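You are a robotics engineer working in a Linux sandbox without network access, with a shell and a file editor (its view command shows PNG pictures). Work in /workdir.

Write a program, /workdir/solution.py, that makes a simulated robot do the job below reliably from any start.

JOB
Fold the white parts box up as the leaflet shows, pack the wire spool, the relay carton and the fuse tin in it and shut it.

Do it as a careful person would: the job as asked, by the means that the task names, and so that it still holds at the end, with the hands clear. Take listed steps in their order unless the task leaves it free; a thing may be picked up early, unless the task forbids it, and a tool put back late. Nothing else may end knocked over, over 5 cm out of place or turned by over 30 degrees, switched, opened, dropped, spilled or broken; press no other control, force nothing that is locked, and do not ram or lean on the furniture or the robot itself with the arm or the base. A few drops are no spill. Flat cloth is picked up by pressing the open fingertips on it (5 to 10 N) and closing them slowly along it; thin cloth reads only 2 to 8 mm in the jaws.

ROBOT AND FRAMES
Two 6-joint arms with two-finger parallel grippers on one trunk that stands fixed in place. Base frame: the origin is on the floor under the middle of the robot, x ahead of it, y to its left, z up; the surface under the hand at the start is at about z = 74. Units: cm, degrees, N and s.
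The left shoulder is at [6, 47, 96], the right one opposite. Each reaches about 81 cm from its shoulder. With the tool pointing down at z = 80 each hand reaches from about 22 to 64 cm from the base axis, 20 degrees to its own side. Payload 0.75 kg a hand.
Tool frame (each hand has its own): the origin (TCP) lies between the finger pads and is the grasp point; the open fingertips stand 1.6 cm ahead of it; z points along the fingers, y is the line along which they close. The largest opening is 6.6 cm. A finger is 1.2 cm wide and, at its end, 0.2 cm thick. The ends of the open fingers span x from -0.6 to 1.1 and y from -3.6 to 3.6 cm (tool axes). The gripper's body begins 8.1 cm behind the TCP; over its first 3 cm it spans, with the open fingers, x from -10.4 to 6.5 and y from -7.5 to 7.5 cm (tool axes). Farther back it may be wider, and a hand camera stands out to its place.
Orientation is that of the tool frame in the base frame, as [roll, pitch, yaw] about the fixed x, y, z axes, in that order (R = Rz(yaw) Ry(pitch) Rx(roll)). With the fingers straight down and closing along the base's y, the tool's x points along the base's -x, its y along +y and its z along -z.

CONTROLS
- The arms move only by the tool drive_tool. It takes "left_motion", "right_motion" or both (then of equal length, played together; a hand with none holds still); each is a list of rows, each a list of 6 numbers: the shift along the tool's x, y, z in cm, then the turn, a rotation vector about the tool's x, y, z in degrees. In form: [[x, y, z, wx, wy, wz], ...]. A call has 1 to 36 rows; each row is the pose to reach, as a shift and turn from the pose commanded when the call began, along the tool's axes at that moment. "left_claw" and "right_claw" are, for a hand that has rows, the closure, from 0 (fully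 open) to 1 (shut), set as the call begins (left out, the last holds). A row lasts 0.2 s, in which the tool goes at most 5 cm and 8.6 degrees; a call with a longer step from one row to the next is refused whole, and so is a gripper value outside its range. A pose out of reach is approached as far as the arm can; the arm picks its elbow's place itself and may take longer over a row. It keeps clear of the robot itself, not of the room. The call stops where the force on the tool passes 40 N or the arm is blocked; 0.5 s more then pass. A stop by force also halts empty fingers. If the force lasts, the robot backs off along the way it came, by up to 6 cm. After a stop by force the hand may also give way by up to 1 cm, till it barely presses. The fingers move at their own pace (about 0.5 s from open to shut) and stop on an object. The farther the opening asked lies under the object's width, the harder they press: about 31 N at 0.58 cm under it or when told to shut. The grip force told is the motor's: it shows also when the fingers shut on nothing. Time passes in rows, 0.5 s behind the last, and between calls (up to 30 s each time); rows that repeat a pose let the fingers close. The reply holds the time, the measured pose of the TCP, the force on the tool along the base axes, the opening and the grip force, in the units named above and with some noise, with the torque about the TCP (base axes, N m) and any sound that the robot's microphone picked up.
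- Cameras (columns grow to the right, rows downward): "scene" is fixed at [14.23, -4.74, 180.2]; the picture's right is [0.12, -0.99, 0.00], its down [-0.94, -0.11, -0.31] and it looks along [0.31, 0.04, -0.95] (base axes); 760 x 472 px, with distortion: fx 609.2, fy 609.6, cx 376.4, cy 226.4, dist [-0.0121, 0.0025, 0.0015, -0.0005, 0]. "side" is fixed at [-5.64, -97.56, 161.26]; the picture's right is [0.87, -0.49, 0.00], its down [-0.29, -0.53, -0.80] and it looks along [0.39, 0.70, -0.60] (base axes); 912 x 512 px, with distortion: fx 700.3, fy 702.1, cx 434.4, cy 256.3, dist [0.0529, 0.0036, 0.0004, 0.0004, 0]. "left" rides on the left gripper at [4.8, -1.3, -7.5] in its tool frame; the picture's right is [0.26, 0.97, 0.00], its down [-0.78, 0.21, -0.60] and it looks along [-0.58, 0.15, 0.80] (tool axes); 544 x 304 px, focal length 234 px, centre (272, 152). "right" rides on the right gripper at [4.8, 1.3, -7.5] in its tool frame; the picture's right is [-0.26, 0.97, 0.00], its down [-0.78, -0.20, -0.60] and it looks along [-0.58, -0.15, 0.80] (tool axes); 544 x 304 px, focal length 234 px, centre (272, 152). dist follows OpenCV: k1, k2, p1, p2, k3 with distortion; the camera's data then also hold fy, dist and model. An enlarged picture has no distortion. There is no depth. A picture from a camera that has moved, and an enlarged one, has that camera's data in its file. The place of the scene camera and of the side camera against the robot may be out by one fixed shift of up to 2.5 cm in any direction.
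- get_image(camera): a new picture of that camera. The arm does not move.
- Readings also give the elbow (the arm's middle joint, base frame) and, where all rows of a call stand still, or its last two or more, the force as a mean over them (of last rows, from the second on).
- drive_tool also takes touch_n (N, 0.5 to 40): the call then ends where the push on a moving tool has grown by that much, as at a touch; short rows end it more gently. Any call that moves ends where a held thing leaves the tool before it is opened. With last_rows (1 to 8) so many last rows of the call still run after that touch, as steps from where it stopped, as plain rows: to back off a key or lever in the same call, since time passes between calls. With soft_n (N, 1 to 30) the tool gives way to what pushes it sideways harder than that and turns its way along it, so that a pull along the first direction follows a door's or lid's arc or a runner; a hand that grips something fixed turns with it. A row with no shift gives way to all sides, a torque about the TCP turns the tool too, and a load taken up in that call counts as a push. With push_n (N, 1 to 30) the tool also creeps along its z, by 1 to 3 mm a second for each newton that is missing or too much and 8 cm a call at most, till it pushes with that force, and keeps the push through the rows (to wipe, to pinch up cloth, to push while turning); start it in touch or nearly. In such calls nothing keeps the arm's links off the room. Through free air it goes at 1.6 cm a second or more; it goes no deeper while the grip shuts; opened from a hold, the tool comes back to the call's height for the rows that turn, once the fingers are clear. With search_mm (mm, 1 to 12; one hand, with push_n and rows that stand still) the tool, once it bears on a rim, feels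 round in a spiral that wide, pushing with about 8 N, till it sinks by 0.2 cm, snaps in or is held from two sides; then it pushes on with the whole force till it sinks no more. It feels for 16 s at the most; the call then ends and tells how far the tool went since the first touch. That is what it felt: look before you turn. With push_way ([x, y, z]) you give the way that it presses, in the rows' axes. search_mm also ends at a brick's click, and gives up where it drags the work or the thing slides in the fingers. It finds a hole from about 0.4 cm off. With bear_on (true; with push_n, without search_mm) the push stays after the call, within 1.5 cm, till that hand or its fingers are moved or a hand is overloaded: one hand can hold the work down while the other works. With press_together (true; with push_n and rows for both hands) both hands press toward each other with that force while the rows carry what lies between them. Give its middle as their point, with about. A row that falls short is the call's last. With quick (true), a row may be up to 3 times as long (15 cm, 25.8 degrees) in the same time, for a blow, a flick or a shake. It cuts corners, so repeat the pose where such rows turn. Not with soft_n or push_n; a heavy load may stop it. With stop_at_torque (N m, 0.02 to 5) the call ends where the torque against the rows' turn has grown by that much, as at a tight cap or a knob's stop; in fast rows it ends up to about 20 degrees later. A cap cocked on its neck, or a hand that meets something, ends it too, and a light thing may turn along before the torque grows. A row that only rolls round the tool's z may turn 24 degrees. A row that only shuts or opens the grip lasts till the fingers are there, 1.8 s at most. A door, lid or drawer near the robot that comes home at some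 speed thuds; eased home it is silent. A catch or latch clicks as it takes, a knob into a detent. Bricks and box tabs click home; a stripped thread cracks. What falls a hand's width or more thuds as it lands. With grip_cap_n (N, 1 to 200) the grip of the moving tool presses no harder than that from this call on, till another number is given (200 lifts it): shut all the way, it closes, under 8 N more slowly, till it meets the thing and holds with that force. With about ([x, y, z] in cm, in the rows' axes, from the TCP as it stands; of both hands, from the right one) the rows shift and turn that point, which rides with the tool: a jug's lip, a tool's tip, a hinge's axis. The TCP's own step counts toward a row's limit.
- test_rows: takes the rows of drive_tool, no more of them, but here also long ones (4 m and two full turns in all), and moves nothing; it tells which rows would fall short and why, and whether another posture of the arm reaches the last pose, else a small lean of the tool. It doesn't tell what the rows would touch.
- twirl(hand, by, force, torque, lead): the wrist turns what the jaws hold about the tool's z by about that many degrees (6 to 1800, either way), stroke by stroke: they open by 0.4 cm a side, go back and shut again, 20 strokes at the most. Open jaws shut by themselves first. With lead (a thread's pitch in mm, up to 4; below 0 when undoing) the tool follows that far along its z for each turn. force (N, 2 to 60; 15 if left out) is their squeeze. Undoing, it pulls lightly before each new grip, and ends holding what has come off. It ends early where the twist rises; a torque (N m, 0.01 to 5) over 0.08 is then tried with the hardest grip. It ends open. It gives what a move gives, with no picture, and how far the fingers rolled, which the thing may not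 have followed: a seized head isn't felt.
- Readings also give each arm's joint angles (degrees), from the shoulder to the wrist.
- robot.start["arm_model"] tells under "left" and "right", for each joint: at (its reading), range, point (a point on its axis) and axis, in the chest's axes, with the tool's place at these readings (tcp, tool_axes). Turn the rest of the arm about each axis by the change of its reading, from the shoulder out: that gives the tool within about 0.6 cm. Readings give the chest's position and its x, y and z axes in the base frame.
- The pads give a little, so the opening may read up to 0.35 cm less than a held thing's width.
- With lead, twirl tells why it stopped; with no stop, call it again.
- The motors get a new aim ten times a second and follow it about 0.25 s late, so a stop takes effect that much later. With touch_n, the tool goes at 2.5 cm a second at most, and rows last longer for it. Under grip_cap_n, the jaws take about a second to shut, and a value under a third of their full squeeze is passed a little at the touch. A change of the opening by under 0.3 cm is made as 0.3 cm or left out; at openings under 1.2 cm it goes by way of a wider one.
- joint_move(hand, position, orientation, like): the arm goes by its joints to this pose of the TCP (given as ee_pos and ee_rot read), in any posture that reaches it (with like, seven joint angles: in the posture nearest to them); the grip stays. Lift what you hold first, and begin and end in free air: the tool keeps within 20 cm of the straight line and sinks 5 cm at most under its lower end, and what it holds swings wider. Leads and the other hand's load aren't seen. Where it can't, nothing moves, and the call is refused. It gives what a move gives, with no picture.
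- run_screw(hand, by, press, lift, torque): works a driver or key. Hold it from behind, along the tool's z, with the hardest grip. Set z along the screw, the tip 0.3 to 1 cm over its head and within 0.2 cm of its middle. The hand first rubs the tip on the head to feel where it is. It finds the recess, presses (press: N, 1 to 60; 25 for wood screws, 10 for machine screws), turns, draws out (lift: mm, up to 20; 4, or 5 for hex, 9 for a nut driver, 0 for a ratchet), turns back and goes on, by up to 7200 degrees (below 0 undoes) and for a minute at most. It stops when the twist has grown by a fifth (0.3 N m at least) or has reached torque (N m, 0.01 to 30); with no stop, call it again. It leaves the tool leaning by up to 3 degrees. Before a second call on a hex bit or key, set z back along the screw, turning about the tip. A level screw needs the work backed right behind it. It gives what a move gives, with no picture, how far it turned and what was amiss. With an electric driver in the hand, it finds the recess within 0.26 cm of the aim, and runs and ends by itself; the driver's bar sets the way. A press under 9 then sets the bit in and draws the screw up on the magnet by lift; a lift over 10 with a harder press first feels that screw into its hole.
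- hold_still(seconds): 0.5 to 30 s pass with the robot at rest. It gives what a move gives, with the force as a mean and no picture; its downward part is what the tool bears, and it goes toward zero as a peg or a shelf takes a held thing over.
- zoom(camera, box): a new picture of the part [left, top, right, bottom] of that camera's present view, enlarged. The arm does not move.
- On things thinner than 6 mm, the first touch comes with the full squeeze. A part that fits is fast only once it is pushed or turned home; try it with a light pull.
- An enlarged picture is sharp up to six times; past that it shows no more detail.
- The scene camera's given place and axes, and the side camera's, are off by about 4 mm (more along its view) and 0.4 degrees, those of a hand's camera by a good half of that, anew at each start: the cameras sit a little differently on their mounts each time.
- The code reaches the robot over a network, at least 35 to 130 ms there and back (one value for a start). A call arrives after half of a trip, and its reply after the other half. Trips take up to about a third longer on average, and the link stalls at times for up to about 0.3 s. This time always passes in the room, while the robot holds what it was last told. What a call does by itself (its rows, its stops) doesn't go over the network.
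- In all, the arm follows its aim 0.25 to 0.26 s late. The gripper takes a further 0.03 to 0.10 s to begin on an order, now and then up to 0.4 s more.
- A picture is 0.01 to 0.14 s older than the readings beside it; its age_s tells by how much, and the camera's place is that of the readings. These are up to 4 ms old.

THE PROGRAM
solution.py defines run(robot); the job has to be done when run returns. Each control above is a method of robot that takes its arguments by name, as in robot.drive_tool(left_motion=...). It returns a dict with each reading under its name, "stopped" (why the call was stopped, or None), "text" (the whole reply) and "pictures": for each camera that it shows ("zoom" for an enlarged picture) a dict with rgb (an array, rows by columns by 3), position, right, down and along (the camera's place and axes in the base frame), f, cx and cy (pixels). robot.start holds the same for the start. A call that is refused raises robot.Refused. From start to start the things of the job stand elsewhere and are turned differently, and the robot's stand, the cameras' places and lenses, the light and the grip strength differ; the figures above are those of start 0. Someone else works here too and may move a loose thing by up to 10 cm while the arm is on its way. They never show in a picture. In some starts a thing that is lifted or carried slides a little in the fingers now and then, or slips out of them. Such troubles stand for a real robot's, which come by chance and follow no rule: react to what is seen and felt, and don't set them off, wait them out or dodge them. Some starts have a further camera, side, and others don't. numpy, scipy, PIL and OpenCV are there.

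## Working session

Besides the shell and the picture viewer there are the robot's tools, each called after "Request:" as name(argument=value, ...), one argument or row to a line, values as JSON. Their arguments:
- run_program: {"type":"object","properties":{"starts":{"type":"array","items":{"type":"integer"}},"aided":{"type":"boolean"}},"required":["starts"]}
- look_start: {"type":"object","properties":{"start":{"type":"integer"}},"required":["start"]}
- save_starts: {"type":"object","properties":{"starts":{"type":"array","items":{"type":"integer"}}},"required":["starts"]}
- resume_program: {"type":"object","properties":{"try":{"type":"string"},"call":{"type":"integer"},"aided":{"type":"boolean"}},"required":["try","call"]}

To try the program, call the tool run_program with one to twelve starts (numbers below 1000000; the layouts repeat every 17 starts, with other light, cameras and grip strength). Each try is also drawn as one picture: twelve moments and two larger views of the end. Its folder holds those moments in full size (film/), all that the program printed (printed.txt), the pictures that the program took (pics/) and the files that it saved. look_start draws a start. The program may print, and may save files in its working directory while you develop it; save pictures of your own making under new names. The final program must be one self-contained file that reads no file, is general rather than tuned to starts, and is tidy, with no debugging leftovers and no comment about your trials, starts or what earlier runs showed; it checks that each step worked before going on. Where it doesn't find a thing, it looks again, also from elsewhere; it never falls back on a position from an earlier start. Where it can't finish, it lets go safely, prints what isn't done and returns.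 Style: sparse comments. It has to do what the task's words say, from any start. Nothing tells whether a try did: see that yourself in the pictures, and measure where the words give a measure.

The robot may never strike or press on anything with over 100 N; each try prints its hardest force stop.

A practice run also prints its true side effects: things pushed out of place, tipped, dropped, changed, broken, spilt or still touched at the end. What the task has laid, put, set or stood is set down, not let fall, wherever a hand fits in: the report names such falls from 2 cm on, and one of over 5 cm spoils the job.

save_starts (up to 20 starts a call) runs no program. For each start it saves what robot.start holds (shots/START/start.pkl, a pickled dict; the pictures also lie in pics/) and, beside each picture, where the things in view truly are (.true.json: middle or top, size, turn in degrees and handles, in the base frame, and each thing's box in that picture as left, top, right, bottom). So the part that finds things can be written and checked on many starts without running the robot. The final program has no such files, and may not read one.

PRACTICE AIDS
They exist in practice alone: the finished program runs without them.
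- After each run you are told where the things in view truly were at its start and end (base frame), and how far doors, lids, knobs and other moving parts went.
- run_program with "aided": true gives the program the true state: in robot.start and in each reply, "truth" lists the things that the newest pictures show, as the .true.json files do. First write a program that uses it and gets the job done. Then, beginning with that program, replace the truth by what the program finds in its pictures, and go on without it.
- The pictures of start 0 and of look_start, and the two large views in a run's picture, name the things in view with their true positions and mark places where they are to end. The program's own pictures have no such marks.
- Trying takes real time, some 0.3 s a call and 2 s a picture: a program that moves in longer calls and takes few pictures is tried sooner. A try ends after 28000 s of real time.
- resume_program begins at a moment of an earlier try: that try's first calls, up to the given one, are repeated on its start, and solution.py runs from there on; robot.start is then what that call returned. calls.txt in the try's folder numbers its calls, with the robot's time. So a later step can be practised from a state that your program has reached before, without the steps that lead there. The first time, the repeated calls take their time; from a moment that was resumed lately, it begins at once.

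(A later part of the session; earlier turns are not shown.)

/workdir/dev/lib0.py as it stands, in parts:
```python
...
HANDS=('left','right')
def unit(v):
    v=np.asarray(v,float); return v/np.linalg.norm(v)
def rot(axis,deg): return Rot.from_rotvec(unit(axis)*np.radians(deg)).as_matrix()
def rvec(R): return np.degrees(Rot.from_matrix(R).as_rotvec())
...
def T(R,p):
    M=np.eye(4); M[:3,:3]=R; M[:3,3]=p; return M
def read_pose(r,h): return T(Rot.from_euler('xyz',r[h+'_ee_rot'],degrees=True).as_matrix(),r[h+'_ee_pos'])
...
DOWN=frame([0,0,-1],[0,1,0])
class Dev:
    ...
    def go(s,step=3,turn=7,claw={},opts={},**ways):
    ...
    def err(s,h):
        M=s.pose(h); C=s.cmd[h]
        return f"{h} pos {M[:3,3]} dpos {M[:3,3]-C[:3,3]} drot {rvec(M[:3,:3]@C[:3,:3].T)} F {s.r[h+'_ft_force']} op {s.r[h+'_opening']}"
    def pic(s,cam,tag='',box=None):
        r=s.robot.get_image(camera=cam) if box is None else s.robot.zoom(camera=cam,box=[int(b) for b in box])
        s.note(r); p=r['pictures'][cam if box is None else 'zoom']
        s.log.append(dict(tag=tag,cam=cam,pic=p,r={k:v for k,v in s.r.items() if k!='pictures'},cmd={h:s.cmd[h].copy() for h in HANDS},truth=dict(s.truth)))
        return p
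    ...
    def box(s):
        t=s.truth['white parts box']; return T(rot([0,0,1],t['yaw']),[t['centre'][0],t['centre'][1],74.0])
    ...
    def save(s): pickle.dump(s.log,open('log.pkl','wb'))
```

View /workdir/v/m.png

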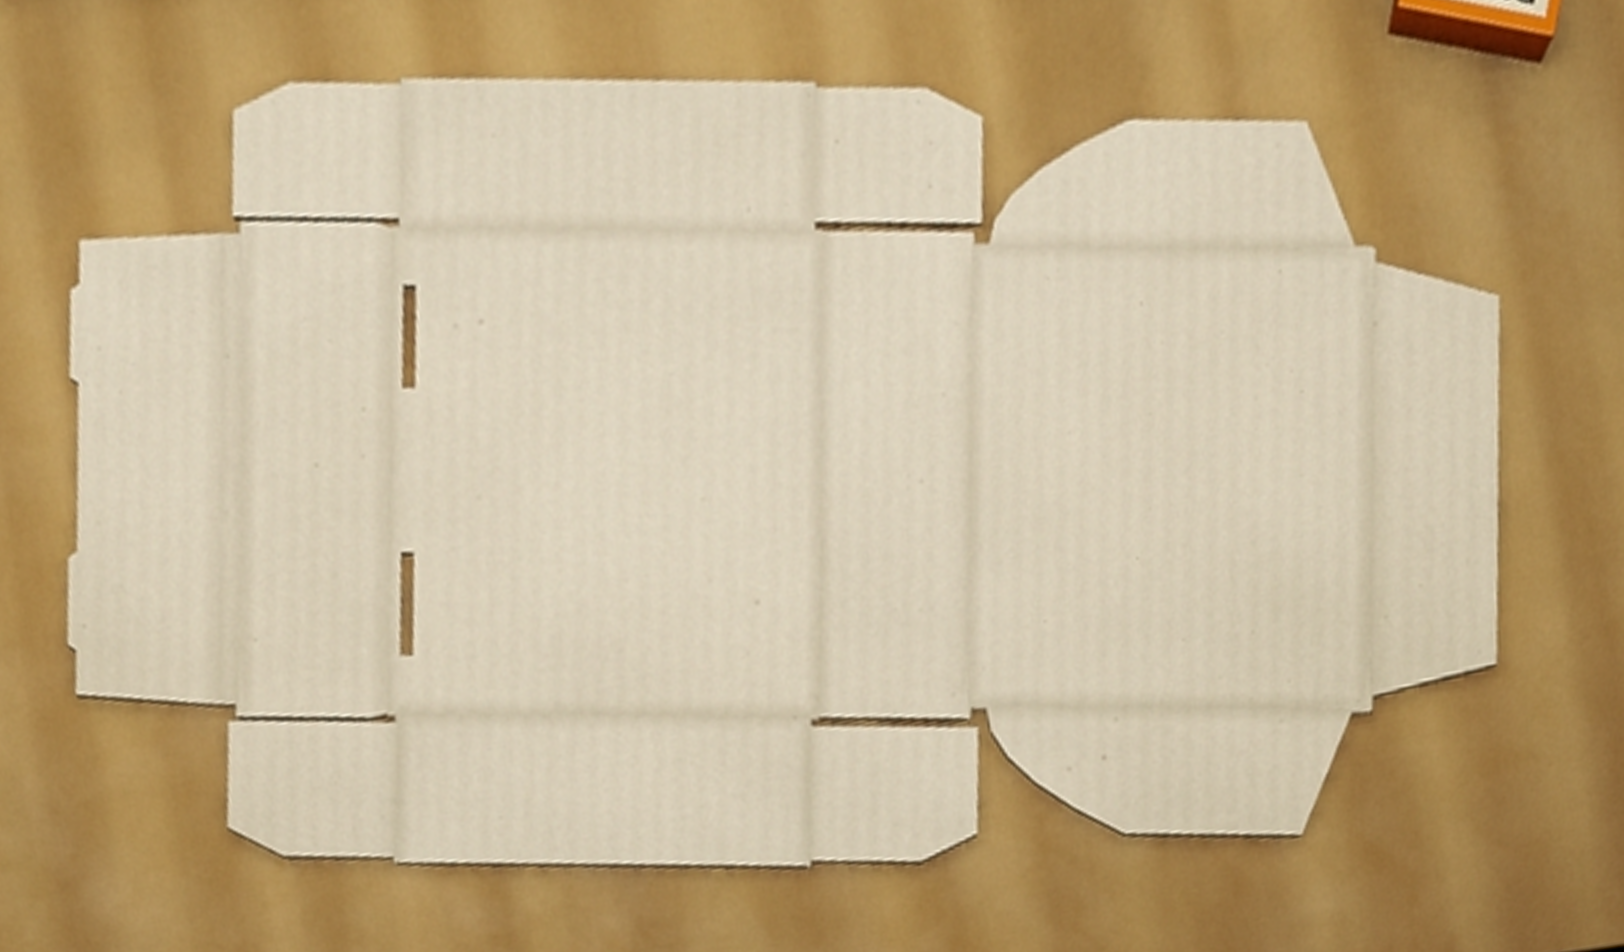

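```bash
cd /workdir/dev; cat > e2.py <<'EOF'
def run(robot):
    d=Dev(robot)
    park={'left':T(DOWN,[30,40,100]),'right':T(DOWN,[30,-40,100])}
    d.go(**park)
    d.pic('scene','clear')
    B=d.box(); c=B[:3,3]
    rng=np.random.default_rng(1)
    for h in HANDS:
        for k in range(16):
            yaw=rng.uniform(-90,90)+(-30 if h=='left' else 30)
            R=rot([0,0,1],yaw)@rot([0,1,0],rng.uniform(-15,35))@rot([1,0,0],rng.uniform(-25,25))@DOWN
            if k<2: R=DOWN
            look=R@np.array([-0.58,0,0.8]); tgt=c+[rng.uniform(-6,6),rng.uniform(-10,10),0]
            z=rng.uniform(90,100)
            cam=tgt+look*(z-74)/look[2]; p=cam-R@np.array([4.8,0,-7.5]); p[0]=np.clip(p[0],25,52); p[2]=max(p[2],82)
            d.go(**{h:T(R,p)},step=4); print(d.err(h))
            d.pic(h,'cal')
        d.go(**{h:park[h]},step=4)
    d.save()
EOF
cat lib0.py e2.py > ../solution.py
```

```text
(no output)
```

Request:
run_program(
  starts=[7,3],
  aided=true,
)

```text
start 7: the program ran to its end; ended at 93 s after 68 calls; force stops 0; side effects: none; picture: runs/004_start7/film.png
truly, at the start (base frame, cm): white parts box middle [46.0, -1.4, 74.1], turned 172.0 degrees; wire spool middle [38.2, 43.4, 74.9], turned 162.0 degrees; white parts box inside top [45.9, -1.6, 74.3], turned 172.0 degrees; relay carton middle [58.8, -34.5, 74.9], turned 71.0 degrees; fuse tin middle [65.6, -20.0, 74.8], turned 46.0 degrees; white parts box right front ear middle [36.2, 10.3, 74.1], turned to -0.0 degrees (shut 90.0, open 0.0); white parts box right lid wing middle [32.9, -20.2, 74.1], turned to 0.0 degrees (shut 90.0, open 0.0); white parts box lid middle [43.1, -21.4, 74.1], turned to 0.0 degrees (shut 90.0, open 0.0); white parts box right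 side middle [34.8, 0.2, 74.1], turned to -0.0 degrees (shut 90.0, open 0.0); white parts box lid flap middle [41.8, -30.6, 74.1], turned to 0.0 degrees (shut 90.0, open 0.0); white parts box wall top middle [47.9, 11.7, 74.1], turned to -0.0 degrees (shut 90.0, open 0.0); white parts box front wall middle [47.4, 8.8, 74.1], turned to -0.0 degrees (shut 90.0, open 0.0); white parts box right back ear middle [33.3, -10.0, 74.1], turned to 0.0 degrees (shut 90.0, open 0.0); white parts box inner wall middle [48.3, 14.7, 74.1], turned to -0.0 degrees (shut 90.0, open 0.0); white parts box back wall middle [44.5, -11.7, 74.1], turned to -0.0 degrees (shut 90.0, open 0.0); white parts box left lid wing middle [53.2, -23.1, 74.1], turned to 0.0 degrees (shut 90.0, open 0.0)
truly, at the end (base frame, cm): white parts box middle [46.0, -1.4, 74.1], turned 172.0 degrees; wire spool middle [38.2, 43.4, 74.9], turned 162.0 degrees; white parts box inside top [45.9, -1.6, 74.3], turned 172.0 degrees; relay carton middle [58.8, -34.5, 74.9], turned 71.0 degrees; fuse tin middle [65.6, -20.0, 74.8], turned 46.0 degrees; white parts box right lid wing middle [32.9, -20.2, 74.1], turned to 0.0 degrees (shut 90.0, open 0.0); white parts box right side middle [34.8, 0.2, 74.1], turned to -0.0 degrees (shut 90.0, open 0.0); white parts box right front ear middle [36.2, 10.3, 74.1], turned to -0.0 degrees (shut 90.0, open 0.0); white parts box right back ear middle [33.3, -10.0, 74.1], turned to 0.0 degrees (shut 90.0, open 0.0); white parts box lid flap middle [41.8, -30.6, 74.1], turned to 0.0 degrees (shut 90.0, open 0.0); white parts box lid middle [43.1, -21.4, 74.1], turned to 0.0 degrees (shut 90.0, open 0.0); white parts box front wall middle [47.4, 8.8, 74.1], turned to -0.0 degrees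 (shut 90.0, open 0.0); white parts box back wall middle [44.5, -11.7, 74.1], turned to -0.0 degrees (shut 90.0, open 0.0); white parts box wall top middle [47.9, 11.7, 74.1], turned to -0.0 degrees (shut 90.0, open 0.0); white parts box inner wall middle [48.3, 14.7, 74.1], turned to -0.0 degrees (shut 90.0, open 0.0); white parts box left lid wing middle [53.2, -23.1, 74.1], turned to 0.0 degrees (shut 90.0, open 0.0)
truly, parts that move: white parts box right front ear turns from 90 (shut) to 0 (open) degrees: -0 at the start, -0 to -0 on the way, -0 at the end; white parts box right lid wing turns from 90 (shut) to 0 (open) degrees: 0 at the start, 0 to 0 on the way, 0 at the end; white parts box lid turns from 90 (shut) to 0 (open) degrees: 0 at the start, 0 to 0 on the way, 0 at the end; white parts box right side turns from 90 (shut) to 0 (open) degrees: -0 at the start, -0 to -0 on the way, -0 at the end; white parts box lid flap turns from 90 (shut) to 0 (open) degrees: 0 at the start, 0 to 0 on the way, 0 at the end; white parts box wall top turns from 90 (shut) to 0 (open) degrees: -0 at the start, -0 to -0 on the way, -0 at the end; white parts box front wall turns from 90 (shut) to 0 (open) degrees: -0 at the start, -0 to -0 on the way, -0 at the end; white parts box right back ear turns from 90 (shut) to 0 (open) degrees: 0 at the start, 0 to 0 on the way, 0 at the end
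-2.84 -12.69  27.77] F [0.7, -1.5, -0.6] op 6.59
left pos [21.6  23.39 85.78] dpos [-19.56   3.16  -1.05] drot [ -2.86 -13.1   26.73] F [0.5, 1.2, 0.6] op 6.59
left pos [38.16  5.12 88.99] dpos [-9.81  8.92  2.49] drot [ -2.92 -12.6   27.14] F [-2.3, 5.3, -0.3] op 6.59
left pos [25.67 -3.53 89.82] dpos [-7.52  2.25 -1.42] drot [ -1.4  -12.37  27.03] F [3.0, -5.3, -0.5] op 6.59
left pos [31.32  7.69 83.55] dpos [-10.68   5.42   0.26] drot [ -2.15 -12.61  27.44] F [2.5, -2.9, -2.0] op 6.59
left pos [29.89 -5.86 86.33] dpos [-0.66  9.94 -0.78] drot [-15.13  -3.62  25.73] F [-2.0, 4.6, 0.4] op 6.59
left pos [22.8   1.37 82.98] dpos [-4.49  7.19 -4.31] drot [-14.14  -3.65  26.2 ] F [1.1, -3.0, -1.8] op 6.59
right pos [38.63  1.58 86.73] dpos [-0.15 -0.1  -0.08] drot [-0.5  0.2  0.1] F [-2.7, -4.8, 0.0] op 6.59
right pos [36.05 -0.61 83.27] dpos [ 0.17 -0.08 -1.19] drot [-1.2   0.6   0.01] F [3.4, 5.1, -0.5] op 6.59
right pos [ 44.65 -20.3   90.04] dpos [ 0.03  0.19 -0.51] drot [-0.54  0.68 -0.26] F [3.5, 2.5, -0.6] op 6.59
right pos [ 37.35 -10.76  88.  ] dpos [-0.16 -0.2   0.1 ] drot [-0.11 -0.07  0.26] F [-2.8, -2.7, 0.1] op 6.59
right pos [42.02 -6.6  85.9 ] dpos [-1.96 -1.27  0.95] drot [ 5.27 -9.99  6.77] F [-1.8, -2.9, 0.6] op 6.59
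right pos [31.57  2.99 89.05] dpos [-3.71 -3.04  0.22] drot [  5.17 -10.08   6.83] F [-2.3, -5.5, -0.3] op 6.59
right pos [35.36  1.8  90.06] dpos [-16.64   3.77  -0.54] drot [  11.9   -40.02 -107.78] F [-1.2, -4.4, 0.1] op 6.59
right pos [35.41  1.76 90.01] dpos [-5.04 12.55  6.41] drot [ 18.84  -5.82 -65.68] F [-0.6, -1.9, 1.5] op 6.59
right pos [36.82  1.33 89.12] dpos [-9.68  2.38  6.33] drot [  9.42 -25.02 -36.34] F [1.5, 2.5, -0.9] op 6.59
right pos [ 27.79 -16.46  92.08] dpos [-24.     2.72   2.52] drot [ 10.02 -24.96 -37.54] F [1.1, 2.4, -0.4] op 6.59
right pos [31.11  4.38 97.18] dpos [-10.07  -0.94   5.09] drot [  4.71 -25.79  -9.72] F [-0.8, -2.7, 0.5] op 6.59
right pos [29.08 -8.35 93.39] dpos [-11.54  -0.4    2.66] drot [  4.23 -25.36 -10.53] F [1.5, 3.6, -0.2] op 6.59
right pos [34.7  -0.72 91.28] dpos [-7.96 -0.73  6.21] drot [  5.45 -26.37  -9.7 ] F [-0.1, 0.4, 2.0] op 6.59
right pos [33.78  6.   90.73] dpos [-4.92 -5.43  5.46] drot [ 25.32 -18.14 -25.13] F [-2.0, -2.4, 0.0] op 6.59
right pos [ 30.97 -20.65  78.44] dpos [-15.47  -3.55  -6.79] drot [ 25.53 -18.2  -25.24] F [1.4, 2.8, -1.7] op 6.59
right pos [ 38.06 -14.27  89.54] dpos [-13.94 -10.08   0.23] drot [ 25.49 -18.08 -24.83] F [-2.7, -1.6, 0.9] op 6.59

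start 3: the program ran to its end; ended at 94 s after 68 calls; force stops 0; side effects: none; picture: runs/004_start3/film.png
truly, at the start (base frame, cm): white parts box middle [46.5, 7.3, 74.1], turned 170.0 degrees; wire spool middle [26.8, 26.4, 74.9], turned -37.0 degrees; white parts box inside top [46.5, 7.1, 74.3], turned 170.0 degrees; relay carton middle [26.6, -33.4, 74.9], turned 44.0 degrees; fuse tin middle [44.4, -33.8, 74.8], turned 91.0 degrees; white parts box right side middle [35.4, 9.3, 74.1], turned to -0.0 degrees (shut 90.0, open 0.0); white parts box right back ear middle [33.6, -0.9, 74.1], turned to 0.0 degrees (shut 90.0, open 0.0); white parts box right lid wing middle [32.9, -11.1, 74.1], turned to 0.0 degrees (shut 90.0, open 0.0); white parts box lid flap middle [41.5, -21.7, 74.1], turned to 0.0 degrees (shut 90.0, open 0.0); white parts box right front ear middle [37.2, 19.3, 74.1], turned to -0.0 degrees (shut 90.0, open 0.0); white parts box lid middle [43.1, -12.5, 74.1], turned to 0.0 degrees (shut 90.0, open 0.0); white parts box back wall middle [44.8, -2.9, 74.1], turned to -0.0 degrees (shut 90.0, open 0.0); white parts box front wall middle [48.3, 17.5, 74.1], turned to -0.0 degrees (shut 90.0, open 0.0); white parts box left lid wing middle [53.1, -14.6, 74.1], turned to 0.0 degrees (shut 90.0, open 0.0); white parts box wall top middle [48.8, 20.4, 74.1], turned to -0.0 degrees (shut 90.0, open 0.0); white parts box inner wall middle [49.3, 23.3, 74.1], turned to -0.0 degrees (shut 90.0, open 0.0)
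truly, at the end (base frame, cm): white parts box middle [46.5, 7.3, 74.1], turned 170.0 degrees; wire spool middle [26.8, 26.4, 74.9], turned -37.0 degrees; white parts box inside top [46.5, 7.1, 74.3], turned 170.0 degrees; relay carton middle [26.6, -33.4, 74.9], turned 44.0 degrees; fuse tin middle [44.4, -33.8, 74.8], turned 91.0 degrees; white parts box right lid wing middle [32.9, -11.1, 74.1], turned to 0.0 degrees (shut 90.0, open 0.0); white parts box lid flap middle [41.5, -21.7, 74.1], turned to 0.0 degrees (shut 90.0, open 0.0); white parts box lid middle [43.1, -12.5, 74.1], turned to 0.0 degrees (shut 90.0, open 0.0); white parts box right front ear middle [37.2, 19.3, 74.1], turned to -0.0 degrees (shut 90.0, open 0.0); white parts box right back ear middle [33.6, -0.9, 74.1], turned to 0.0 degrees (shut 90.0, open 0.0); white parts box left lid wing middle [53.1, -14.6, 74.1], turned to 0.0 degrees (shut 90.0, open 0.0); white parts box back wall middle [44.8, -2.9, 74.1], turned to -0.0 degrees (shut 90.0, open 0.0); white parts box right side middle [35.4, 9.3, 74.1], turned to -0.0 degrees (shut 90.0, open 0.0); white parts box inner wall middle [49.3, 23.3, 74.1], turned to -0.0 degrees (shut 90.0, open 0.0); white parts box wall top middle [48.8, 20.4, 74.1], turned to -0.0 degrees (shut 90.0, open 0.0); white parts box front wall middle [48.3, 17.5, 74.1], turned to -0.0 degrees (shut 90.0, open 0.0)
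truly, parts that move: white parts box right side turns from 90 (shut) to 0 (open) degrees: -0 at the start, -0 to -0 on the way, -0 at the end; white parts box right back ear turns from 90 (shut) to 0 (open) degrees: 0 at the start, 0 to 0 on the way, 0 at the end; white parts box right lid wing turns from 90 (shut) to 0 (open) degrees: 0 at the start, 0 to 0 on the way, 0 at the end; white parts box lid flap turns from 90 (shut) to 0 (open) degrees: 0 at the start, 0 to 0 on the way, 0 at the end; white parts box right front ear turns from 90 (shut) to 0 (open) degrees: -0 at the start, -0 to -0 on the way, -0 at the end; white parts box lid turns from 90 (shut) to 0 (open) degrees: 0 at the start, 0 to 0 on the way, 0 at the end; white parts box back wall turns from 90 (shut) to 0 (open) degrees: -0 at the start, -0 to -0 on the way, -0 at the end; white parts box front wall turns from 90 (shut) to 0 (open) degrees: -0 at the start, -0 to -0 on the way, -0 at the end
7.95] dpos [-14.14   0.34  -0.67] drot [-1.74 -8.48 18.6 ] F [1.9, -1.4, -0.7] op 6.6
left pos [28.52 29.51 85.98] dpos [-13.14   0.58  -0.85] drot [-1.28 -8.56 18.1 ] F [-1.1, 1.6, 1.5] op 6.6
left pos [42.54  8.65 87.65] dpos [-5.93  3.75  1.15] drot [-1.53 -8.07 18.63] F [-3.0, 4.7, 0.7] op 6.6
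left pos [28.78  1.98 89.63] dpos [-4.91 -0.94 -1.61] drot [-0.58 -8.38 18.15] F [2.8, -4.6, -0.7] op 6.6
left pos [35.89 12.13 83.79] dpos [-6.61  1.16  0.5 ] drot [-1.9  -9.12 18.85] F [0.8, -0.2, 0.8] op 6.6
left pos [31.21 -3.47 85.86] dpos [ 0.16  3.63 -1.25] drot [-9.81 -1.55 17.31] F [-0.5, 3.5, 0.5] op 6.6
left pos [25.38  5.27 83.66] dpos [-2.41  2.39 -3.63] drot [-8.77 -1.63 18.62] F [2.2, -3.4, -0.5] op 6.6
right pos [38.14  2.52 88.76] dpos [-1.14 -7.86  1.95] drot [-0.4  0.2  0. ] F [-1.3, -2.5, 0.4] op 6.6
right pos [35.16  0.38 85.37] dpos [-1.22 -7.79  0.91] drot [-1.3   0.6   0.01] F [3.6, 6.2, -1.6] op 6.6
right pos [ 43.7  -19.3   91.92] dpos [-1.42 -7.51  1.37] drot [-0.18  0.65 -0.17] F [2.8, 1.8, -0.8] op 6.6
right pos [36.6  -9.9  90.02] dpos [-1.41 -8.04  2.12] drot [0.02 0.2  0.21] F [-2.4, -3.1, 0.7] op 6.6
right pos [40.94 -5.81 87.93] dpos [-3.54 -9.18  2.98] drot [  5.74 -10.38   7.05] F [-2.6, -2.7, 0.2] op 6.6
right pos [30.42  3.74 90.99] dpos [ -5.36 -10.99   2.16] drot [  5.56 -10.24   6.97] F [-2.2, -6.5, -0.2] op 6.6
right pos [33.97  2.34 91.87] dpos [-18.03  -4.39   1.27] drot [  13.08  -39.91 -107.37] F [-1.3, -2.2, 0.0] op 6.6
right pos [34.    2.36 91.11] dpos [-6.95  4.45  7.51] drot [ 19.29  -5.76 -64.74] F [2.0, 2.6, -0.6] op 6.6
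right pos [35.97  1.69 92.05] dpos [-11.03  -5.96   9.26] drot [ 11.19 -24.35 -37.34] F [-0.3, -1.0, -0.5] op 6.6
right pos [ 26.69 -15.79  93.7 ] dpos [-25.31  -5.31   4.14] drot [ 11.27 -24.12 -38.36] F [0.6, 3.1, 0.0] op 6.6
right pos [30.05  4.17 99.18] dpos [-11.63  -9.85   7.09] drot [  5.35 -25.5   -7.4 ] F [-1.5, -2.2, -0.3] op 6.6
right pos [28.68 -8.53 95.48] dpos [-12.44  -9.28   4.75] drot [  5.27 -25.17  -8.17] F [2.0, 4.8, -0.5] op 6.6
right pos [33.87 -0.85 93.08] dpos [-9.29 -9.56  8.01] drot [  5.75 -25.5   -7.32] F [0.2, 0.6, 1.8] op 6.6
right pos [32.8   5.88 92.83] dpos [ -6.4  -14.25   7.56] drot [ 25.85 -17.31 -22.96] F [-2.9, -4.7, -0.5] op 6.6
right pos [ 30.89 -20.63  80.52] dpos [-16.05 -12.23  -4.71] drot [ 25.84 -17.46 -23.07] F [0.3, 3.2, -1.6] op 6.6
right pos [ 37.4  -14.11  91.24] dpos [-14.6  -18.62   1.93] drot [ 25.94 -17.08 -22.68] F [-3.2, -2.1, 0.8] op 6.6
```

```bash
cd /workdir; cat > dev/kin.py <<'EOF'
import numpy as np
from scipy.spatial.transform import Rotation as Rot
from lib0 import *
class Arm:
    def __init__(s,model,chest):
        k=[i for i,r in enumerate(model['range']) if r[0]<r[1]]; s.k=k
        s.at=np.array(model['at'])[k]; s.range=np.array(model['range'])[k]
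        s.point=np.array(model['point'])[k]+chest; s.axis=np.array([unit(a) for a in np.array(model['axis'])[k]])
        R=Rot.from_matrix(np.array(model['tool_axes']).T).as_matrix(); s.home=T(R,np.array(model['tcp'])+chest)
    def chain(s,q):
        M=np.eye(4); pts=[]; axs=[]
        for a,p,d in zip(s.axis,s.point,np.radians(q-s.at)):
            pts.append(M[:3,:3]@p+M[:3,3]); axs.append(M[:3,:3]@a)
            R=cv2.Rodrigues(a*d)[0]; M=M@T(R,p-R@p)
        return M@s.home,np.array(pts),np.array(axs)
    def fk(s,q): return s.chain(q)[0]
EOF
cat > dev/t.py <<'EOF'
import sys; sys.path.insert(0,'dev')
from kin import *
st=pickle.load(open('shots/7/start.pkl','rb'))
L=pickle.load(open('runs/004_start7/log.pkl','rb'))
for h in HANDS:
    a=Arm(st['arm_model'][h],np.array([0,0,96.]))
    M,p,x=a.chain(np.zeros(6)); print(h); print(M); print(np.hstack([p,x]))
    E=[]
    for e in L:
        if e['cam']==h:
            q=np.array(e['r'][h+'_joint angles'])[a.k]; M=a.fk(q); P=read_pose(e['r'],h)
            E.append(np.r_[P[:3,3]-M[:3,3],rvec(P[:3,:3]@M[:3,:3].T)])
    print(np.mean(E,0),np.std(E,0))
    e=[e for e in L if e['cam']==h][0]; p=e['pic']; C=T(np.column_stack([p['right'],p['down'],p['along']]),p['position']); 
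    np.set_printoptions(precision=4); print(np.linalg.inv(read_pose(e['r'],h))@C, p['f']); np.set_printoptions(precision=2)
for e in L[20:25]: print([l for l in e['r']['text'].split('\n') if ':' not in l or not l.startswith(('left','right','chest','time'))], e['r']['right_joint angles'])
EOF
python3 dev/t.py; python3 dev/mont.py 4 4 400 1 3-18
```

```text
left
[[  1.     0.    -0.    11.94]
 [ -0.     1.    -0.    47.  ]
 [  0.     0.     1.   175.97]
 [  0.     0.     0.     1.  ]]
[[  6.    47.    91.2    0.     0.    -1.  ]
 [  6.    47.    96.    -0.     1.     0.  ]
 [ 11.95  47.   126.    -0.     1.     0.  ]
 [ 11.95  47.   146.     0.    -0.    -1.  ]
 [ 11.95  47.   156.    -0.     1.     0.  ]
 [ 11.95  47.   166.47   0.     0.    -1.  ]]
[-0.    0.   -0.02  0.02  0.01 -0.03] [0.03 0.02 0.03 0.04 0.04 0.07]
[[ 0.2539 -0.7754 -0.5783  4.682 ]
 [ 0.9672  0.2033  0.1522 -1.1749]
 [-0.0004 -0.5979  0.8015 -7.498 ]
 [ 0.      0.      0.      1.    ]] 234.3
right
[[  1.    -0.    -0.    11.94]
 [  0.     1.     0.   -47.  ]
 [  0.    -0.     1.   175.97]
 [  0.     0.     0.     1.  ]]
[[  6.   -47.    91.19   0.     0.     1.  ]
 [  6.   -47.    96.     0.     1.     0.  ]
 [ 11.95 -47.   126.     0.     1.     0.  ]
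 [ 11.95 -47.   146.     0.     0.     1.  ]
 [ 11.95 -47.   156.     0.     1.    -0.  ]
 [ 11.95 -47.   166.47   0.     0.     1.  ]]
[-0.02  0.   -0.01 -0.02  0.01  0.  ] [0.02 0.02 0.03 0.04 0.05 0.04]
[[-0.2585 -0.7747 -0.5771  4.7439]
 [ 0.966  -0.2081 -0.1533  1.2429]
 [-0.0013 -0.5972  0.8022 -7.4946]
 [ 0.      0.      0.      1.    ]] 234.3
[] [50.7, 24.0, 0.0, 92.5, -4.8, 53.8, -12.2]
[] [46.1, 68.1, 0.0, 15.6, 6.3, 113.0, -2.1]
[] [66.2, 50.4, 0.0, 42.9, -9.4, 89.0, 101.3]
[] [61.5, 63.1, 0.0, 16.2, -7.6, 106.5, 61.1]
[] [61.5, 63.9, 0.0, 14.9, -7.8, 107.1, 61.3]
```

View /workdir/v/m.png

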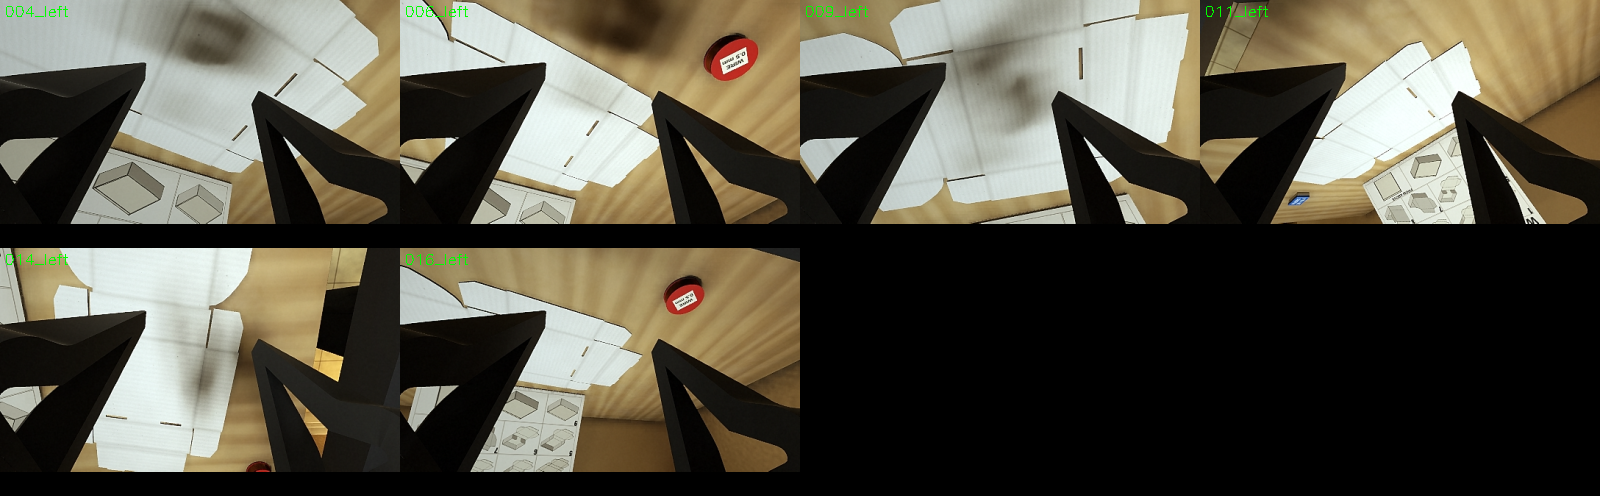

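```bash
cd /workdir; cat > dev/flat.py <<'EOF'
from lib0 import *
from scipy.optimize import least_squares
from scipy.ndimage import map_coordinates
HALF=[(0,-18.85),(2.9,-18.85),(3.05,-19.15),(6.25,-19.15),(6.4,-18.85),(8.1,-18.85),(8.4,-13.1),(8.82,-13.1),None,(9.0,-13.35),(12.8,-13.35),(13.8,-11.3),(13.8,-7.4),None,(14.0,-7.4),(14.0,7.4),None,(13.8,7.4),(13.8,11.3),(12.8,13.35),(9.0,13.35),None,(8.9,13.9),(10.0,14.5),(11.6,16.5),(12.7,18.7),(12.7,25.0),(8.3,26.7),None,(7.75,27.4),(6.6,31.85),(0,31.85)]
def samples(half=HALF,step=0.5):
    P=[];N=[];I=[]
    for s in (1,-1):
        for k,(a,b) in enumerate(zip(half,half[1:])):
            if a is None or b is None: continue
            a=np.array(a,float);b=np.array(b,float);L=np.linalg.norm(b-a)
            if L<0.9: continue
            n=np.array([(b-a)[1],-(b-a)[0]])/L
            for t in np.arange(0.35,L-0.3,step):
                p=a+(b-a)*t/L; P.append([s*p[0],p[1],0]); N.append([s*n[0],n[1],0]); I.append((k,t/L))
    return np.array(P),np.array(N),np.array(I)
def cam_pose(p): return T(np.column_stack([p['right'],p['down'],p['along']]),p['position'])
def proj(p,C,P):
    d=(P-C[:3,3])@C[:3,:3]; z=np.maximum(d[:,2],0.5); x=d[:,0]/z; y=d[:,1]/z
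    if 'dist' in p:
        k1,k2,p1,p2,k3=p['dist']; r=x*x+y*y; g=1+k1*r+k2*r*r
        x,y=x*g+2*p1*x*y+p2*(r+2*x*x),y*g+p1*(r+2*y*y)+2*p2*x*y
    return np.column_stack([p['cx']+p['f']*x-0.5,p['cy']+p.get('fy',p['f'])*y-0.5])
def find(p,C,P,N,rad):
    im=p['rgb'].astype('f4'); H,W=im.shape[:2]
    b=cv2.GaussianBlur(im[...,2],(0,0),0.7); mx=im.max(2)
    u=proj(p,C,P); tg=proj(p,C,P+np.cross([0,0,1],N)*0.1)-u; n=np.column_stack([tg[:,1],-tg[:,0]]); n/=np.linalg.norm(n,axis=1)[:,None]+1e-9
    n*=np.sign(((proj(p,C,P+N*0.1)-u)*n).sum(1))[:,None]
    s=np.arange(-rad-3,rad+3.1,0.5); xy=u[:,None]+n[:,None]*s[None,:,None]
    v=map_coordinates(b,[xy[...,1],xy[...,0]],order=1,mode='nearest'); m=map_coordinates(mx,[xy[...,1],xy[...,0]],order=1,mode='nearest')
    g=v[:,:-2]-v[:,2:]; g[:,:5]=0; g[:,-5:]=0; k=g.argmax(1); r=np.arange(len(k))
    k=np.clip(k,5,g.shape[1]-6); a,bb,c=g[r,k-1],g[r,k],g[r,k+1]; off=s[k+1]+0.25*(a-c)/np.minimum(a-2*bb+c,-1e-6)
    out=m[r,np.minimum(k+12,len(s)-1)]; ins=v[r,k-4]
    ok=(bb>10)&(out>0.3*ins)&(ins>60)&(u[:,0]>4)&(u[:,0]<W-4)&(u[:,1]>4)&(u[:,1]<H-4)&(((P-C[:3,3])@C[:3,2])>2)&(np.abs(off)<rad)
    return u+n*off[:,None],n,ok
def upd(C,x): return C@T(cv2.Rodrigues(x[3:])[0],x[:3])
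def fit(p,B,P,N,C=None,rads=(30,20,10,5,3,3)):
    C=cam_pose(p) if C is None else C; Pw=P@B[:3,:3].T+B[:3,3]; Nw=N@B[:3,:3].T; C0=C.copy()
    for rad in rads:
        q,n,ok=find(p,C,Pw,Nw,rad)
        f=lambda x:np.r_[((proj(p,upd(C,x),Pw[ok])-q[ok])*n[ok]).sum(1),(upd(C,x)[:3,3]-C0[:3,3])*(1 if rad>8 else .1)]
        r=least_squares(f,np.zeros(6),loss='cauchy',f_scale=rad/6); C=upd(C,r.x)
    return C,q,n,ok,r.fun[:-3]
EOF
cat > dev/t.py <<'EOF'
import sys; sys.path.insert(0,'dev')
from flat import *; from mont import mont
P,N,I=samples(); out=[]; ims=[]
for run in ('004_start7','004_start3'):
  L=pickle.load(open(f'runs/{run}/log.pkl','rb'))
  for e in L[1:]:
    t=e['truth']['white parts box']; B=T(rot([0,0,1],t['yaw']),[*t['centre'][:2],74.28]); p=e['pic']; h=e['cam']
    C,q,n,ok,res=fit(p,B,P,N)
    M=read_pose(e['r'],h); Mt=C@np.linalg.inv(cam_pose(p))@M
    print(run[-1],h[0],np.array(e['r'][h+'_joint angles'])[[0,1,3,4,5,6]].round(0),ok.sum(),(abs(res)<1).sum(),'dp',Mt[:3,3]-M[:3,3],'dr tool',rvec(M[:3,:3].T@Mt[:3,:3]).round(1))
    out.append((run,e,C,B,ok.sum(),(abs(res)<1).sum()))
pickle.dump(out,open('dev/cal4.pkl','wb'))
EOF
python3 dev/t.py
```

```text
7 l [54. 65. 15.  0. 99. 54.] 92 91 dp [ 0.46 -0.19 -0.75] dr tool [0.4 0.5 1.7]
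7 l [60. 26. 88.  0. 67. 60.] 163 162 dp [ 0.14 -0.09 -0.78] dr tool [0.4 0.1 1.5]
7 l [ 52.  66.  17.   7. 111.  21.] 161 159 dp [ 0.23 -0.31 -0.7 ] dr tool [ 0.6 -0.6  2.1]
7 l [ 76.   4. 117. -27.  62.  32.] 260 259 dp [ 0.17 -0.41 -0.62] dr tool [0.4 0.4 1.7]
7 l [ 59.  41.  56.   7.  65. 131.] 140 136 dp [-0.2  -0.07 -0.9 ] dr tool [0.3 0.6 1.7]
7 l [ 83.  17. 100. -23.  69.  91.] 142 141 dp [ 0.15 -0.04 -0.74] dr tool [-0.   0.5  1.7]
7 l [ 60.  17.  97. -15.  72. -22.] 172 172 dp [ 0.07 -0.5  -0.69] dr tool [ 0.5 -0.2  1.7]
7 l [ 76.  47.  50. -14.  98.  88.] 165 160 dp [ 0.15  0.15 -0.89] dr tool [0.2 0.5 1.9]
7 l [ 61.  64.  15. -25. 119. -12.] 112 108 dp [ 0.43 -0.28 -0.84] dr tool [ 0.5 -0.   2.3]
7 l [ 76.  -8. 146. -49.  46.  56.] 206 206 dp [ 0.18 -0.17 -0.29] dr tool [0.4 0.6 1.8]
7 l [ 75.  -4. 145. -48.  37.  70.] 178 178 dp [ 0.12 -0.14 -0.25] dr tool [0.2 0.7 1.7]
7 l [ 61.  50.  48. -24.  96.   8.] 116 114 dp [ 0.38  0.01 -0.9 ] dr tool [ 0.5 -0.3  2.2]
7 l [ 70.  38.  63.  -5.  74. 139.] 86 86 dp [-0.31 -0.11 -0.96] dr tool [-0.1  0.2  1.7]
7 l [49. 28. 97. 26. 51. 85.] 64 64 dp [-0.16  0.02 -0.83] dr tool [ 1.  -0.1  1.5]
7 l [ 66.  66.  18.  -2. 101. 124.] 109 108 dp [-0.21  0.22 -1.05] dr tool [0.1 0.4 2. ]
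7 l [ 74.  27. 101. -17.  36. 118.] 141 139 dp [ 0.17 -0.01 -0.89] dr tool [0.1 0.1 1.4]
7 r [56. 58. 31.  0. 91. 56.] 113 109 dp [-0.18 -0.5   0.58] dr tool [-0.5  2.7 -0.6]
7 r [57. 50. 55. -0. 77. 57.] 140 134 dp [-0.25 -0.42  0.54] dr tool [-0.4  2.5  0. ]
7 r [ 34.  20.  95.   2.  54. -86.] 151 146 dp [ 0.32 -0.62  0.37] dr tool [-1.3 -1.6  0.8]
7 r [ 51.  24.  92.  -5.  54. -12.] 135 132 dp [ 0.02 -0.73  0.31] dr tool [-2.2  0.9  0.9]
7 r [ 46.  68.  16.   6. 113.  -2.] 86 83 dp [-0.08 -0.69  0.67] dr tool [-2.1  0.8 -1.3]
7 r [ 66.  50.  43.  -9.  89. 101.] 139 137 dp [-0.22 -0.26  0.44] dr tool [ 1.5  2.1 -0.5]
7 r [ 62.  63.  16.  -8. 106.  61.] 179 175 dp [-0.19 -0.51  0.49] dr tool [-0.2  2.6 -1.1]
7 r [ 62.  64.  15.  -8. 107.  61.] 177 173 dp [-0.22 -0.5   0.49] dr tool [-0.2  2.6 -1.1]
7 r [ 59.  64.  16.  -5. 105.  63.] 173 168 dp [-0.17 -0.46  0.57] dr tool [-0.1  2.6 -1. ]
7 r [ 72.   7. 117. -42.  59.  22.] 185 184 dp [ 0.16 -1.23  0.18] dr tool [-1.6  2.   0.7]
7 r [ 69.  57.  15. -16. 107. 102.] 174 173 dp [-0.17 -0.29  0.32] dr tool [ 1.5  2.  -1.1]
7 r [ 65.  24.  82. -14.  80.  29.] 164 162 dp [-0.16 -0.7   0.48] dr tool [-1.7  2.3 -0.1]
7 r [52. 24. 91. 27. 39. 65.] 147 142 dp [ 0.01 -0.44  0.55] dr tool [0.1 1.8 1.1]
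7 r [64. 63. 16. -6. 99. 79.] 204 202 dp [-0.23 -0.49  0.46] dr tool [ 0.5  2.6 -0.8]
7 r [ 58.  19. 134. -74.  23.  82.] 170 168 dp [ 0.54 -1.27  0.23] dr tool [1.1 1.  1.5]
7 r [ 40.  16. 105.  18.  43. -70.] 136 135 dp [ 0.36 -0.58  0.34] dr tool [-1.7 -0.9  1.1]
3 l [50. 50. 48.  0. 82. 50.] 98 98 dp [-0.28 -0.45 -0.14] dr tool [ 1.   0.1 -4.5]
3 l [55. 21. 97.  0. 62. 55.] 153 147 dp [-0.3  -0.42 -0.09] dr tool [ 1.   0.1 -4.7]
3 l [ 48.  65.  22.   6. 110.  10.] 153 147 dp [-0.17 -0.42  0.28] dr tool [ 0.9 -1.3 -4.2]
3 l [ 63.  -2. 124. -25.  54.  13.] 189 188 dp [-0.5  -0.2  -0.03] dr tool [ 0.7 -0.3 -4.7]
3 l [ 53.  39.  62.  13.  65. 118.] 127 122 dp [-0.06 -0.48  0.01] dr tool [ 0.6  0.9 -4.7]
3 l [ 74.   9. 112. -22.  61.  78.] 161 161 dp [-0.5  -0.32 -0.19] dr tool [ 0.9  0.5 -4.8]
3 l [ 51.  16. 100. -14.  68. -36.] 198 198 dp [-0.27 -0.08 -0.04] dr tool [ 0.2 -0.6 -4.7]
3 l [ 71.  37.  69. -14.  88.  79.] 165 161 dp [-0.43 -0.32 -0.26] dr tool [ 1.   0.6 -4.5]
3 l [ 56.  55.  35. -24. 106. -22.] 114 114 dp [-0.43 -0.18 -0.26] dr tool [ 0.3 -0.4 -4.5]
3 l [ 45. -14. 149. -42.  28.  14.] 154 154 dp [-0.35  0.01  0.15] dr tool [ 0.7 -0.3 -4.8]
3 l [ 46.  -9. 148. -30.  23.  20.] 167 167 dp [-0.32 -0.11  0.02] dr tool [ 0.5 -0.3 -4.9]
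3 l [ 55.  48.  53. -24.  89.  -6.] 99 99 dp [-0.53 -0.23 -0.31] dr tool [ 0.2 -0.5 -4.7]
3 l [ 63.  32.  75.  -0.  70. 122.] 100 100 dp [-0.24 -0.5  -0.29] dr tool [ 0.6  0.6 -4.6]
3 l [40. 32. 91. 26. 63. 71.] 56 56 dp [-0.04 -0.47  0.07] dr tool [ 1.3  0.2 -4.6]
3 l [ 65.  67.  16.  -3. 106. 113.] 137 132 dp [-0.22 -0.57 -0.01] dr tool [ 0.9  1.3 -4.4]
3 l [ 68.  23. 104.  -9.  39.  97.] 155 151 dp [-0.31 -0.45 -0.07] dr tool [ 0.9  0.5 -4.9]
3 r [ 57.  64.  16.  -0. 100.  57.] 118 114 dp [ 0.27 -0.05 -0.2 ] dr tool [-0.2  1.1  2.1]
3 r [58. 49. 51. -0. 80. 58.] 143 139 dp [ 0.06 -0.11 -0.21] dr tool [-0.1  0.8  2.1]
3 r [ 36.  18.  94.   2.  56. -84.] 166 165 dp [-0.34 -0.12 -0.21] dr tool [-0.  -0.2  2.4]
3 r [ 52.  23.  90.  -5.  58. -11.] 153 148 dp [-0.08 -0.11 -0.16] dr tool [-0.7  0.3  2.4]
3 r [ 47.  66.  16.   7. 114.  -1.] 104 98 dp [-0.03 -0.08 -0.12] dr tool [-0.9  0.3  1.7]
3 r [ 68.  51.  39.  -9.  92. 102.] 117 114 dp [ 0.06 -0.1  -0.37] dr tool [0.5 0.4 1.9]
3 r [ 63.  62.  15.  -8. 108.  62.] 137 134 dp [ 0.11 -0.1  -0.24] dr tool [-0.1  0.8  1.7]
3 r [ 63.  62.  16.  -8. 107.  62.] 135 134 dp [ 0.16 -0.07 -0.2 ] dr tool [-0.1  1.   1.8]
3 r [ 60.  63.  13.  -4. 108.  64.] 128 127 dp [ 0.26 -0.05 -0.18] dr tool [-0.   1.1  1.9]
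3 r [ 74.   5. 116. -40.  62.  21.] 194 194 dp [-0.08 -0.28 -0.39] dr tool [-0.3  0.7  2. ]
3 r [ 70.  55.  15. -16. 109. 100.] 150 148 dp [ 0.21 -0.04 -0.2 ] dr tool [0.5 0.6 1.6]
3 r [ 65.  22.  81. -13.  82.  26.] 190 187 dp [-0.09 -0.09 -0.23] dr tool [-0.5  0.8  2. ]
3 r [52. 23. 90. 27. 43. 64.] 135 134 dp [ 0.16 -0.07 -0.07] dr tool [-0.1  0.3  2.5]
3 r [65. 59. 19. -6. 99. 78.] 168 165 dp [ 0.07 -0.08 -0.21] dr tool [0.1 0.7 1.8]
3 r [ 58.  14. 134. -66.  23.  70.] 179 179 dp [ 0.02 -0.34 -0.16] dr tool [0.3 0.7 2.4]
3 r [ 40.  14. 104.  19.  47. -71.] 177 176 dp [-0.14 -0.05 -0.15] dr tool [-0.1 -0.2  2.4]
```

```bash
cd /workdir; cat > dev/kin.py <<'EOF'
from lib0 import *
SIGN={'left':np.array([-1,1,1,-1,1,-1]),'right':np.ones(6)}
def Rz(a): c,s=np.cos(a),np.sin(a); return np.array([[c,-s,0],[s,c,0],[0,0,1]])
def Ry(a): c,s=np.cos(a),np.sin(a); return np.array([[c,0,s],[0,1,0],[-s,0,c]])
def chain(h,q):
    a=np.radians(q*SIGN[h]); S=np.array([6,47. if h=='left' else -47.,96])
    R1=Rz(a[0]); R2=R1@Ry(a[1]); E=S+R2@[5.95,0,30]; R3=R2@Ry(a[2]); W=E+R3@[0,0,30]; R4=R3@Rz(a[3]); R5=R4@Ry(a[4]); R6=R5@Rz(a[5])
    return T(R6,W+R6[:,2]*19.97),np.array([S,S,E,W,W,W]),np.array([R1[:,2],R2[:,1],R3[:,1],R4[:,2],R5[:,1],R6[:,2]])*SIGN[h][:,None]
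def fk(h,q): return chain(h,q)[0]
def torques(h,q):
    M,p,a=chain(h,q); g=np.array([0,0,-9.81])
    pts=[((p[1]+p[2])/2,0.9,1),((p[2]+p[3])/2,0.8,2),(p[3]+M[:3,2]*4,0.25,4),((M@[-2.5,0,-12,1])[:3],0.6,5)]
    return np.array([sum(np.cross(c-p[j],m*g)@a[j]/100 for c,m,k in pts if k>=j) for j in range(6)])
def joints(r,h): return np.array(r[h+'_joint angles'])[[0,1,3,4,5,6]]
EOF
cat > dev/t.py <<'EOF'
import sys; sys.path.insert(0,'dev')
from flat import *; from kin import *
out=pickle.load(open('dev/cal4.pkl','rb'))
for run in ('004_start7','004_start3'):
  for h in HANDS:
    D=[(joints(e['r'],h),np.linalg.inv(read_pose(e['r'],h))@cam_pose(e['pic']),C,read_pose(e['r'],h),np.sign(joints(e['r'],h)-joints(out[i-1][1]['r'],h))) for i,(r,e,C,B,a,b) in enumerate(out) if r==run and e['cam']==h]
    for mode in range(5):
      def f(x,pr=True):
        R=[]
        for q,K,C,M,sg in D:
            dq=x[:6].copy(); tq=torques(h,q)
            if mode>=1: dq+=x[12:18]*tq
            if mode==2: dq+=x[18:24]*np.tanh(tq/0.05)
            if mode==3: dq+=x[18:24]*sg
            if mode==4: dq+=x[18:24]*np.radians(q-50)
            Mm=T(Rz(x[26]*.01),[x[24],x[25],0])@fk(h,q+dq)@np.linalg.inv(fk(h,q))@M
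            Mt=C@np.linalg.inv(upd(K,x[6:12]*[1,1,1,.01745,.01745,.01745]))
            R.append(np.r_[(Mm[:3,3]-Mt[:3,3]),rvec(Mm[:3,:3]@Mt[:3,:3].T)*0.3])
        R=np.array(R)
        return np.r_[R.ravel(),x[:6]*0.02,x[6:12]*0.2,x[12:24]*0.02,x[24:]*1] if pr else R
      r=least_squares(f,np.zeros(27),loss='soft_l1',f_scale=0.1); x=r.x
      print(run,h,mode,'rms',np.sqrt((f(x,False)**2).mean(0)),'off',x[:6],'cam',x[6:12] if mode==1 else '', 'k',x[12:18] if mode else '',x[18:24] if mode>1 else '')
EOF
python3 dev/t.py
```

```text
004_start7 left 0 rms [0.09 0.1  0.12 0.06 0.08 0.04] off [-0.14  0.55  0.04  0.48 -0.7  -1.91] cam  k  
004_start7 left 1 rms [0.09 0.09 0.12 0.04 0.08 0.04] off [-0.11  0.92  0.09  0.54 -0.69 -1.88] cam [ 0.2   0.09  0.38  0.01 -0.1  -0.05] k [-0.   -0.03 -0.06 -0.51 -1.03 -0.41] 
004_start7 left 2 rms [0.09 0.09 0.12 0.04 0.08 0.04] off [-0.11  0.46  0.02  0.54 -0.7  -1.88] cam  k [-0.   -0.03 -0.04 -0.43 -0.28  0.41] [-0.    0.46  0.02 -0.03 -0.08 -0.08]
004_start7 left 3 rms [0.09 0.09 0.12 0.04 0.09 0.04] off [-0.12  0.79 -0.2   0.52 -0.73 -1.88] cam  k [ 0.   -0.01  0.04 -0.53 -1.58 -0.43] [-0.02 -0.08 -0.07 -0.   -0.1   0.02]
004_start7 left 4 rms [0.1  0.09 0.1  0.05 0.08 0.03] off [-0.06 -0.31  0.05  0.41 -0.57 -1.87] cam  k [-0.    0.12 -0.06 -0.57 -2.3   0.4 ] [-0.27 -0.83 -0.13 -0.05 -0.44 -0.02]
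004_start7 right 0 rms [0.05 0.05 0.05 0.03 0.05 0.03] off [-0.87 -0.23 -0.07  2.24  1.38 -1.31] cam  k  
004_start7 right 1 rms [0.06 0.05 0.05 0.03 0.04 0.03] off [-0.89 -0.28  0.18  2.24  1.43 -1.31] cam [-0.22 -0.11 -0.37  0.08  0.08  0.08] k [ 0.    0.01 -0.1   0.33  0.75  1.3 ] 
004_start7 right 2 rms [0.06 0.05 0.05 0.03 0.03 0.03] off [-0.89 -0.14  0.09  2.25  1.42 -1.3 ] cam  k [ 0.    0.01 -0.1  -0.18  0.65  0.45] [ 0.   -0.14  0.09  0.12  0.03  0.09]
004_start7 right 3 rms [0.06 0.05 0.05 0.03 0.03 0.03] off [-0.89 -0.29  0.22  2.24  1.43 -1.31] cam  k [ 0.    0.01 -0.11  0.34  0.84  1.44] [ 0.02  0.01  0.   -0.02  0.   -0.01]
004_start7 right 4 rms [0.07 0.05 0.04 0.03 0.03 0.02] off [-0.91 -0.14 -0.46  2.37  1.48 -1.32] cam  k [ 0.    0.01 -0.    0.79  0.97  1.19] [ 0.09  0.34  0.37  0.15  0.26 -0.05]
004_start3 left 0 rms [0.07 0.06 0.15 0.08 0.07 0.02] off [ 0.15  0.18 -0.02  0.44 -0.78  4.6 ] cam  k  
004_start3 left 1 rms [0.07 0.06 0.15 0.08 0.06 0.02] off [ 0.16 -0.02 -0.31  0.39 -0.8   4.57] cam [-0.06 -0.11 -0.15  0.2  -0.11 -0.13] k [ 0.    0.01  0.11  0.48  0.97 -1.19] 
004_start3 left 2 rms [0.07 0.06 0.15 0.07 0.07 0.02] off [ 0.16  0.   -0.28  0.43 -0.84  4.57] cam  k [ 0.    0.01  0.2   1.08  2.03 -0.  ] [ 0.    0.   -0.28 -0.15 -0.16 -0.14]
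004_start3 left 3 rms [0.07 0.06 0.14 0.07 0.06 0.02] off [ 0.18 -0.28 -0.18  0.36 -0.78  4.61] cam  k [ 0.    0.04  0.09  0.42  0.83 -1.21] [ 0.01 -0.11 -0.07 -0.02 -0.08 -0.03]
004_start3 left 4 rms [0.06 0.05 0.1  0.05 0.06 0.02] off [ 0.11 -2.64 -0.17  0.54 -0.45  4.53] cam  k [-0.    0.32 -0.02  0.57 -0.32 -0.78] [ 0.07 -1.4   0.12  0.17 -0.33 -0.01]
004_start3 right 0 rms [0.07 0.03 0.05 0.02 0.05 0.03] off [-0.39 -0.09  0.35  0.74  0.01  1.58] cam  k  
004_start3 right 1 rms [0.07 0.03 0.05 0.02 0.05 0.03] off [-0.38 -0.3   0.46  0.71  0.02  1.6 ] cam [ 0.11 -0.02  0.12  0.1  -0.04 -0.02] k [-0.    0.02 -0.01  0.05 -0.44  0.46] 
004_start3 right 2 rms [0.07 0.03 0.05 0.02 0.05 0.03] off [-0.38 -0.15  0.23  0.7   0.02  1.6 ] cam  k [ 0.    0.02 -0.    0.53 -0.28  0.54] [-0.   -0.15  0.23 -0.1  -0.04 -0.02]
004_start3 right 3 rms [0.07 0.03 0.04 0.02 0.05 0.03] off [-0.38 -0.39  0.5   0.71  0.01  1.57] cam  k [-0.    0.03 -0.02  0.09 -0.23 -0.49] [ 0.02 -0.03 -0.01  0.03 -0.01  0.05]
004_start3 right 4 rms [0.06 0.04 0.05 0.02 0.05 0.03] off [-0.4  -0.43  0.54  0.76  0.09  1.61] cam  k [-0.    0.02 -0.01 -0.09 -0.63 -0.13] [ 0.22 -0.01  0.    0.05 -0.08  0.04]
```

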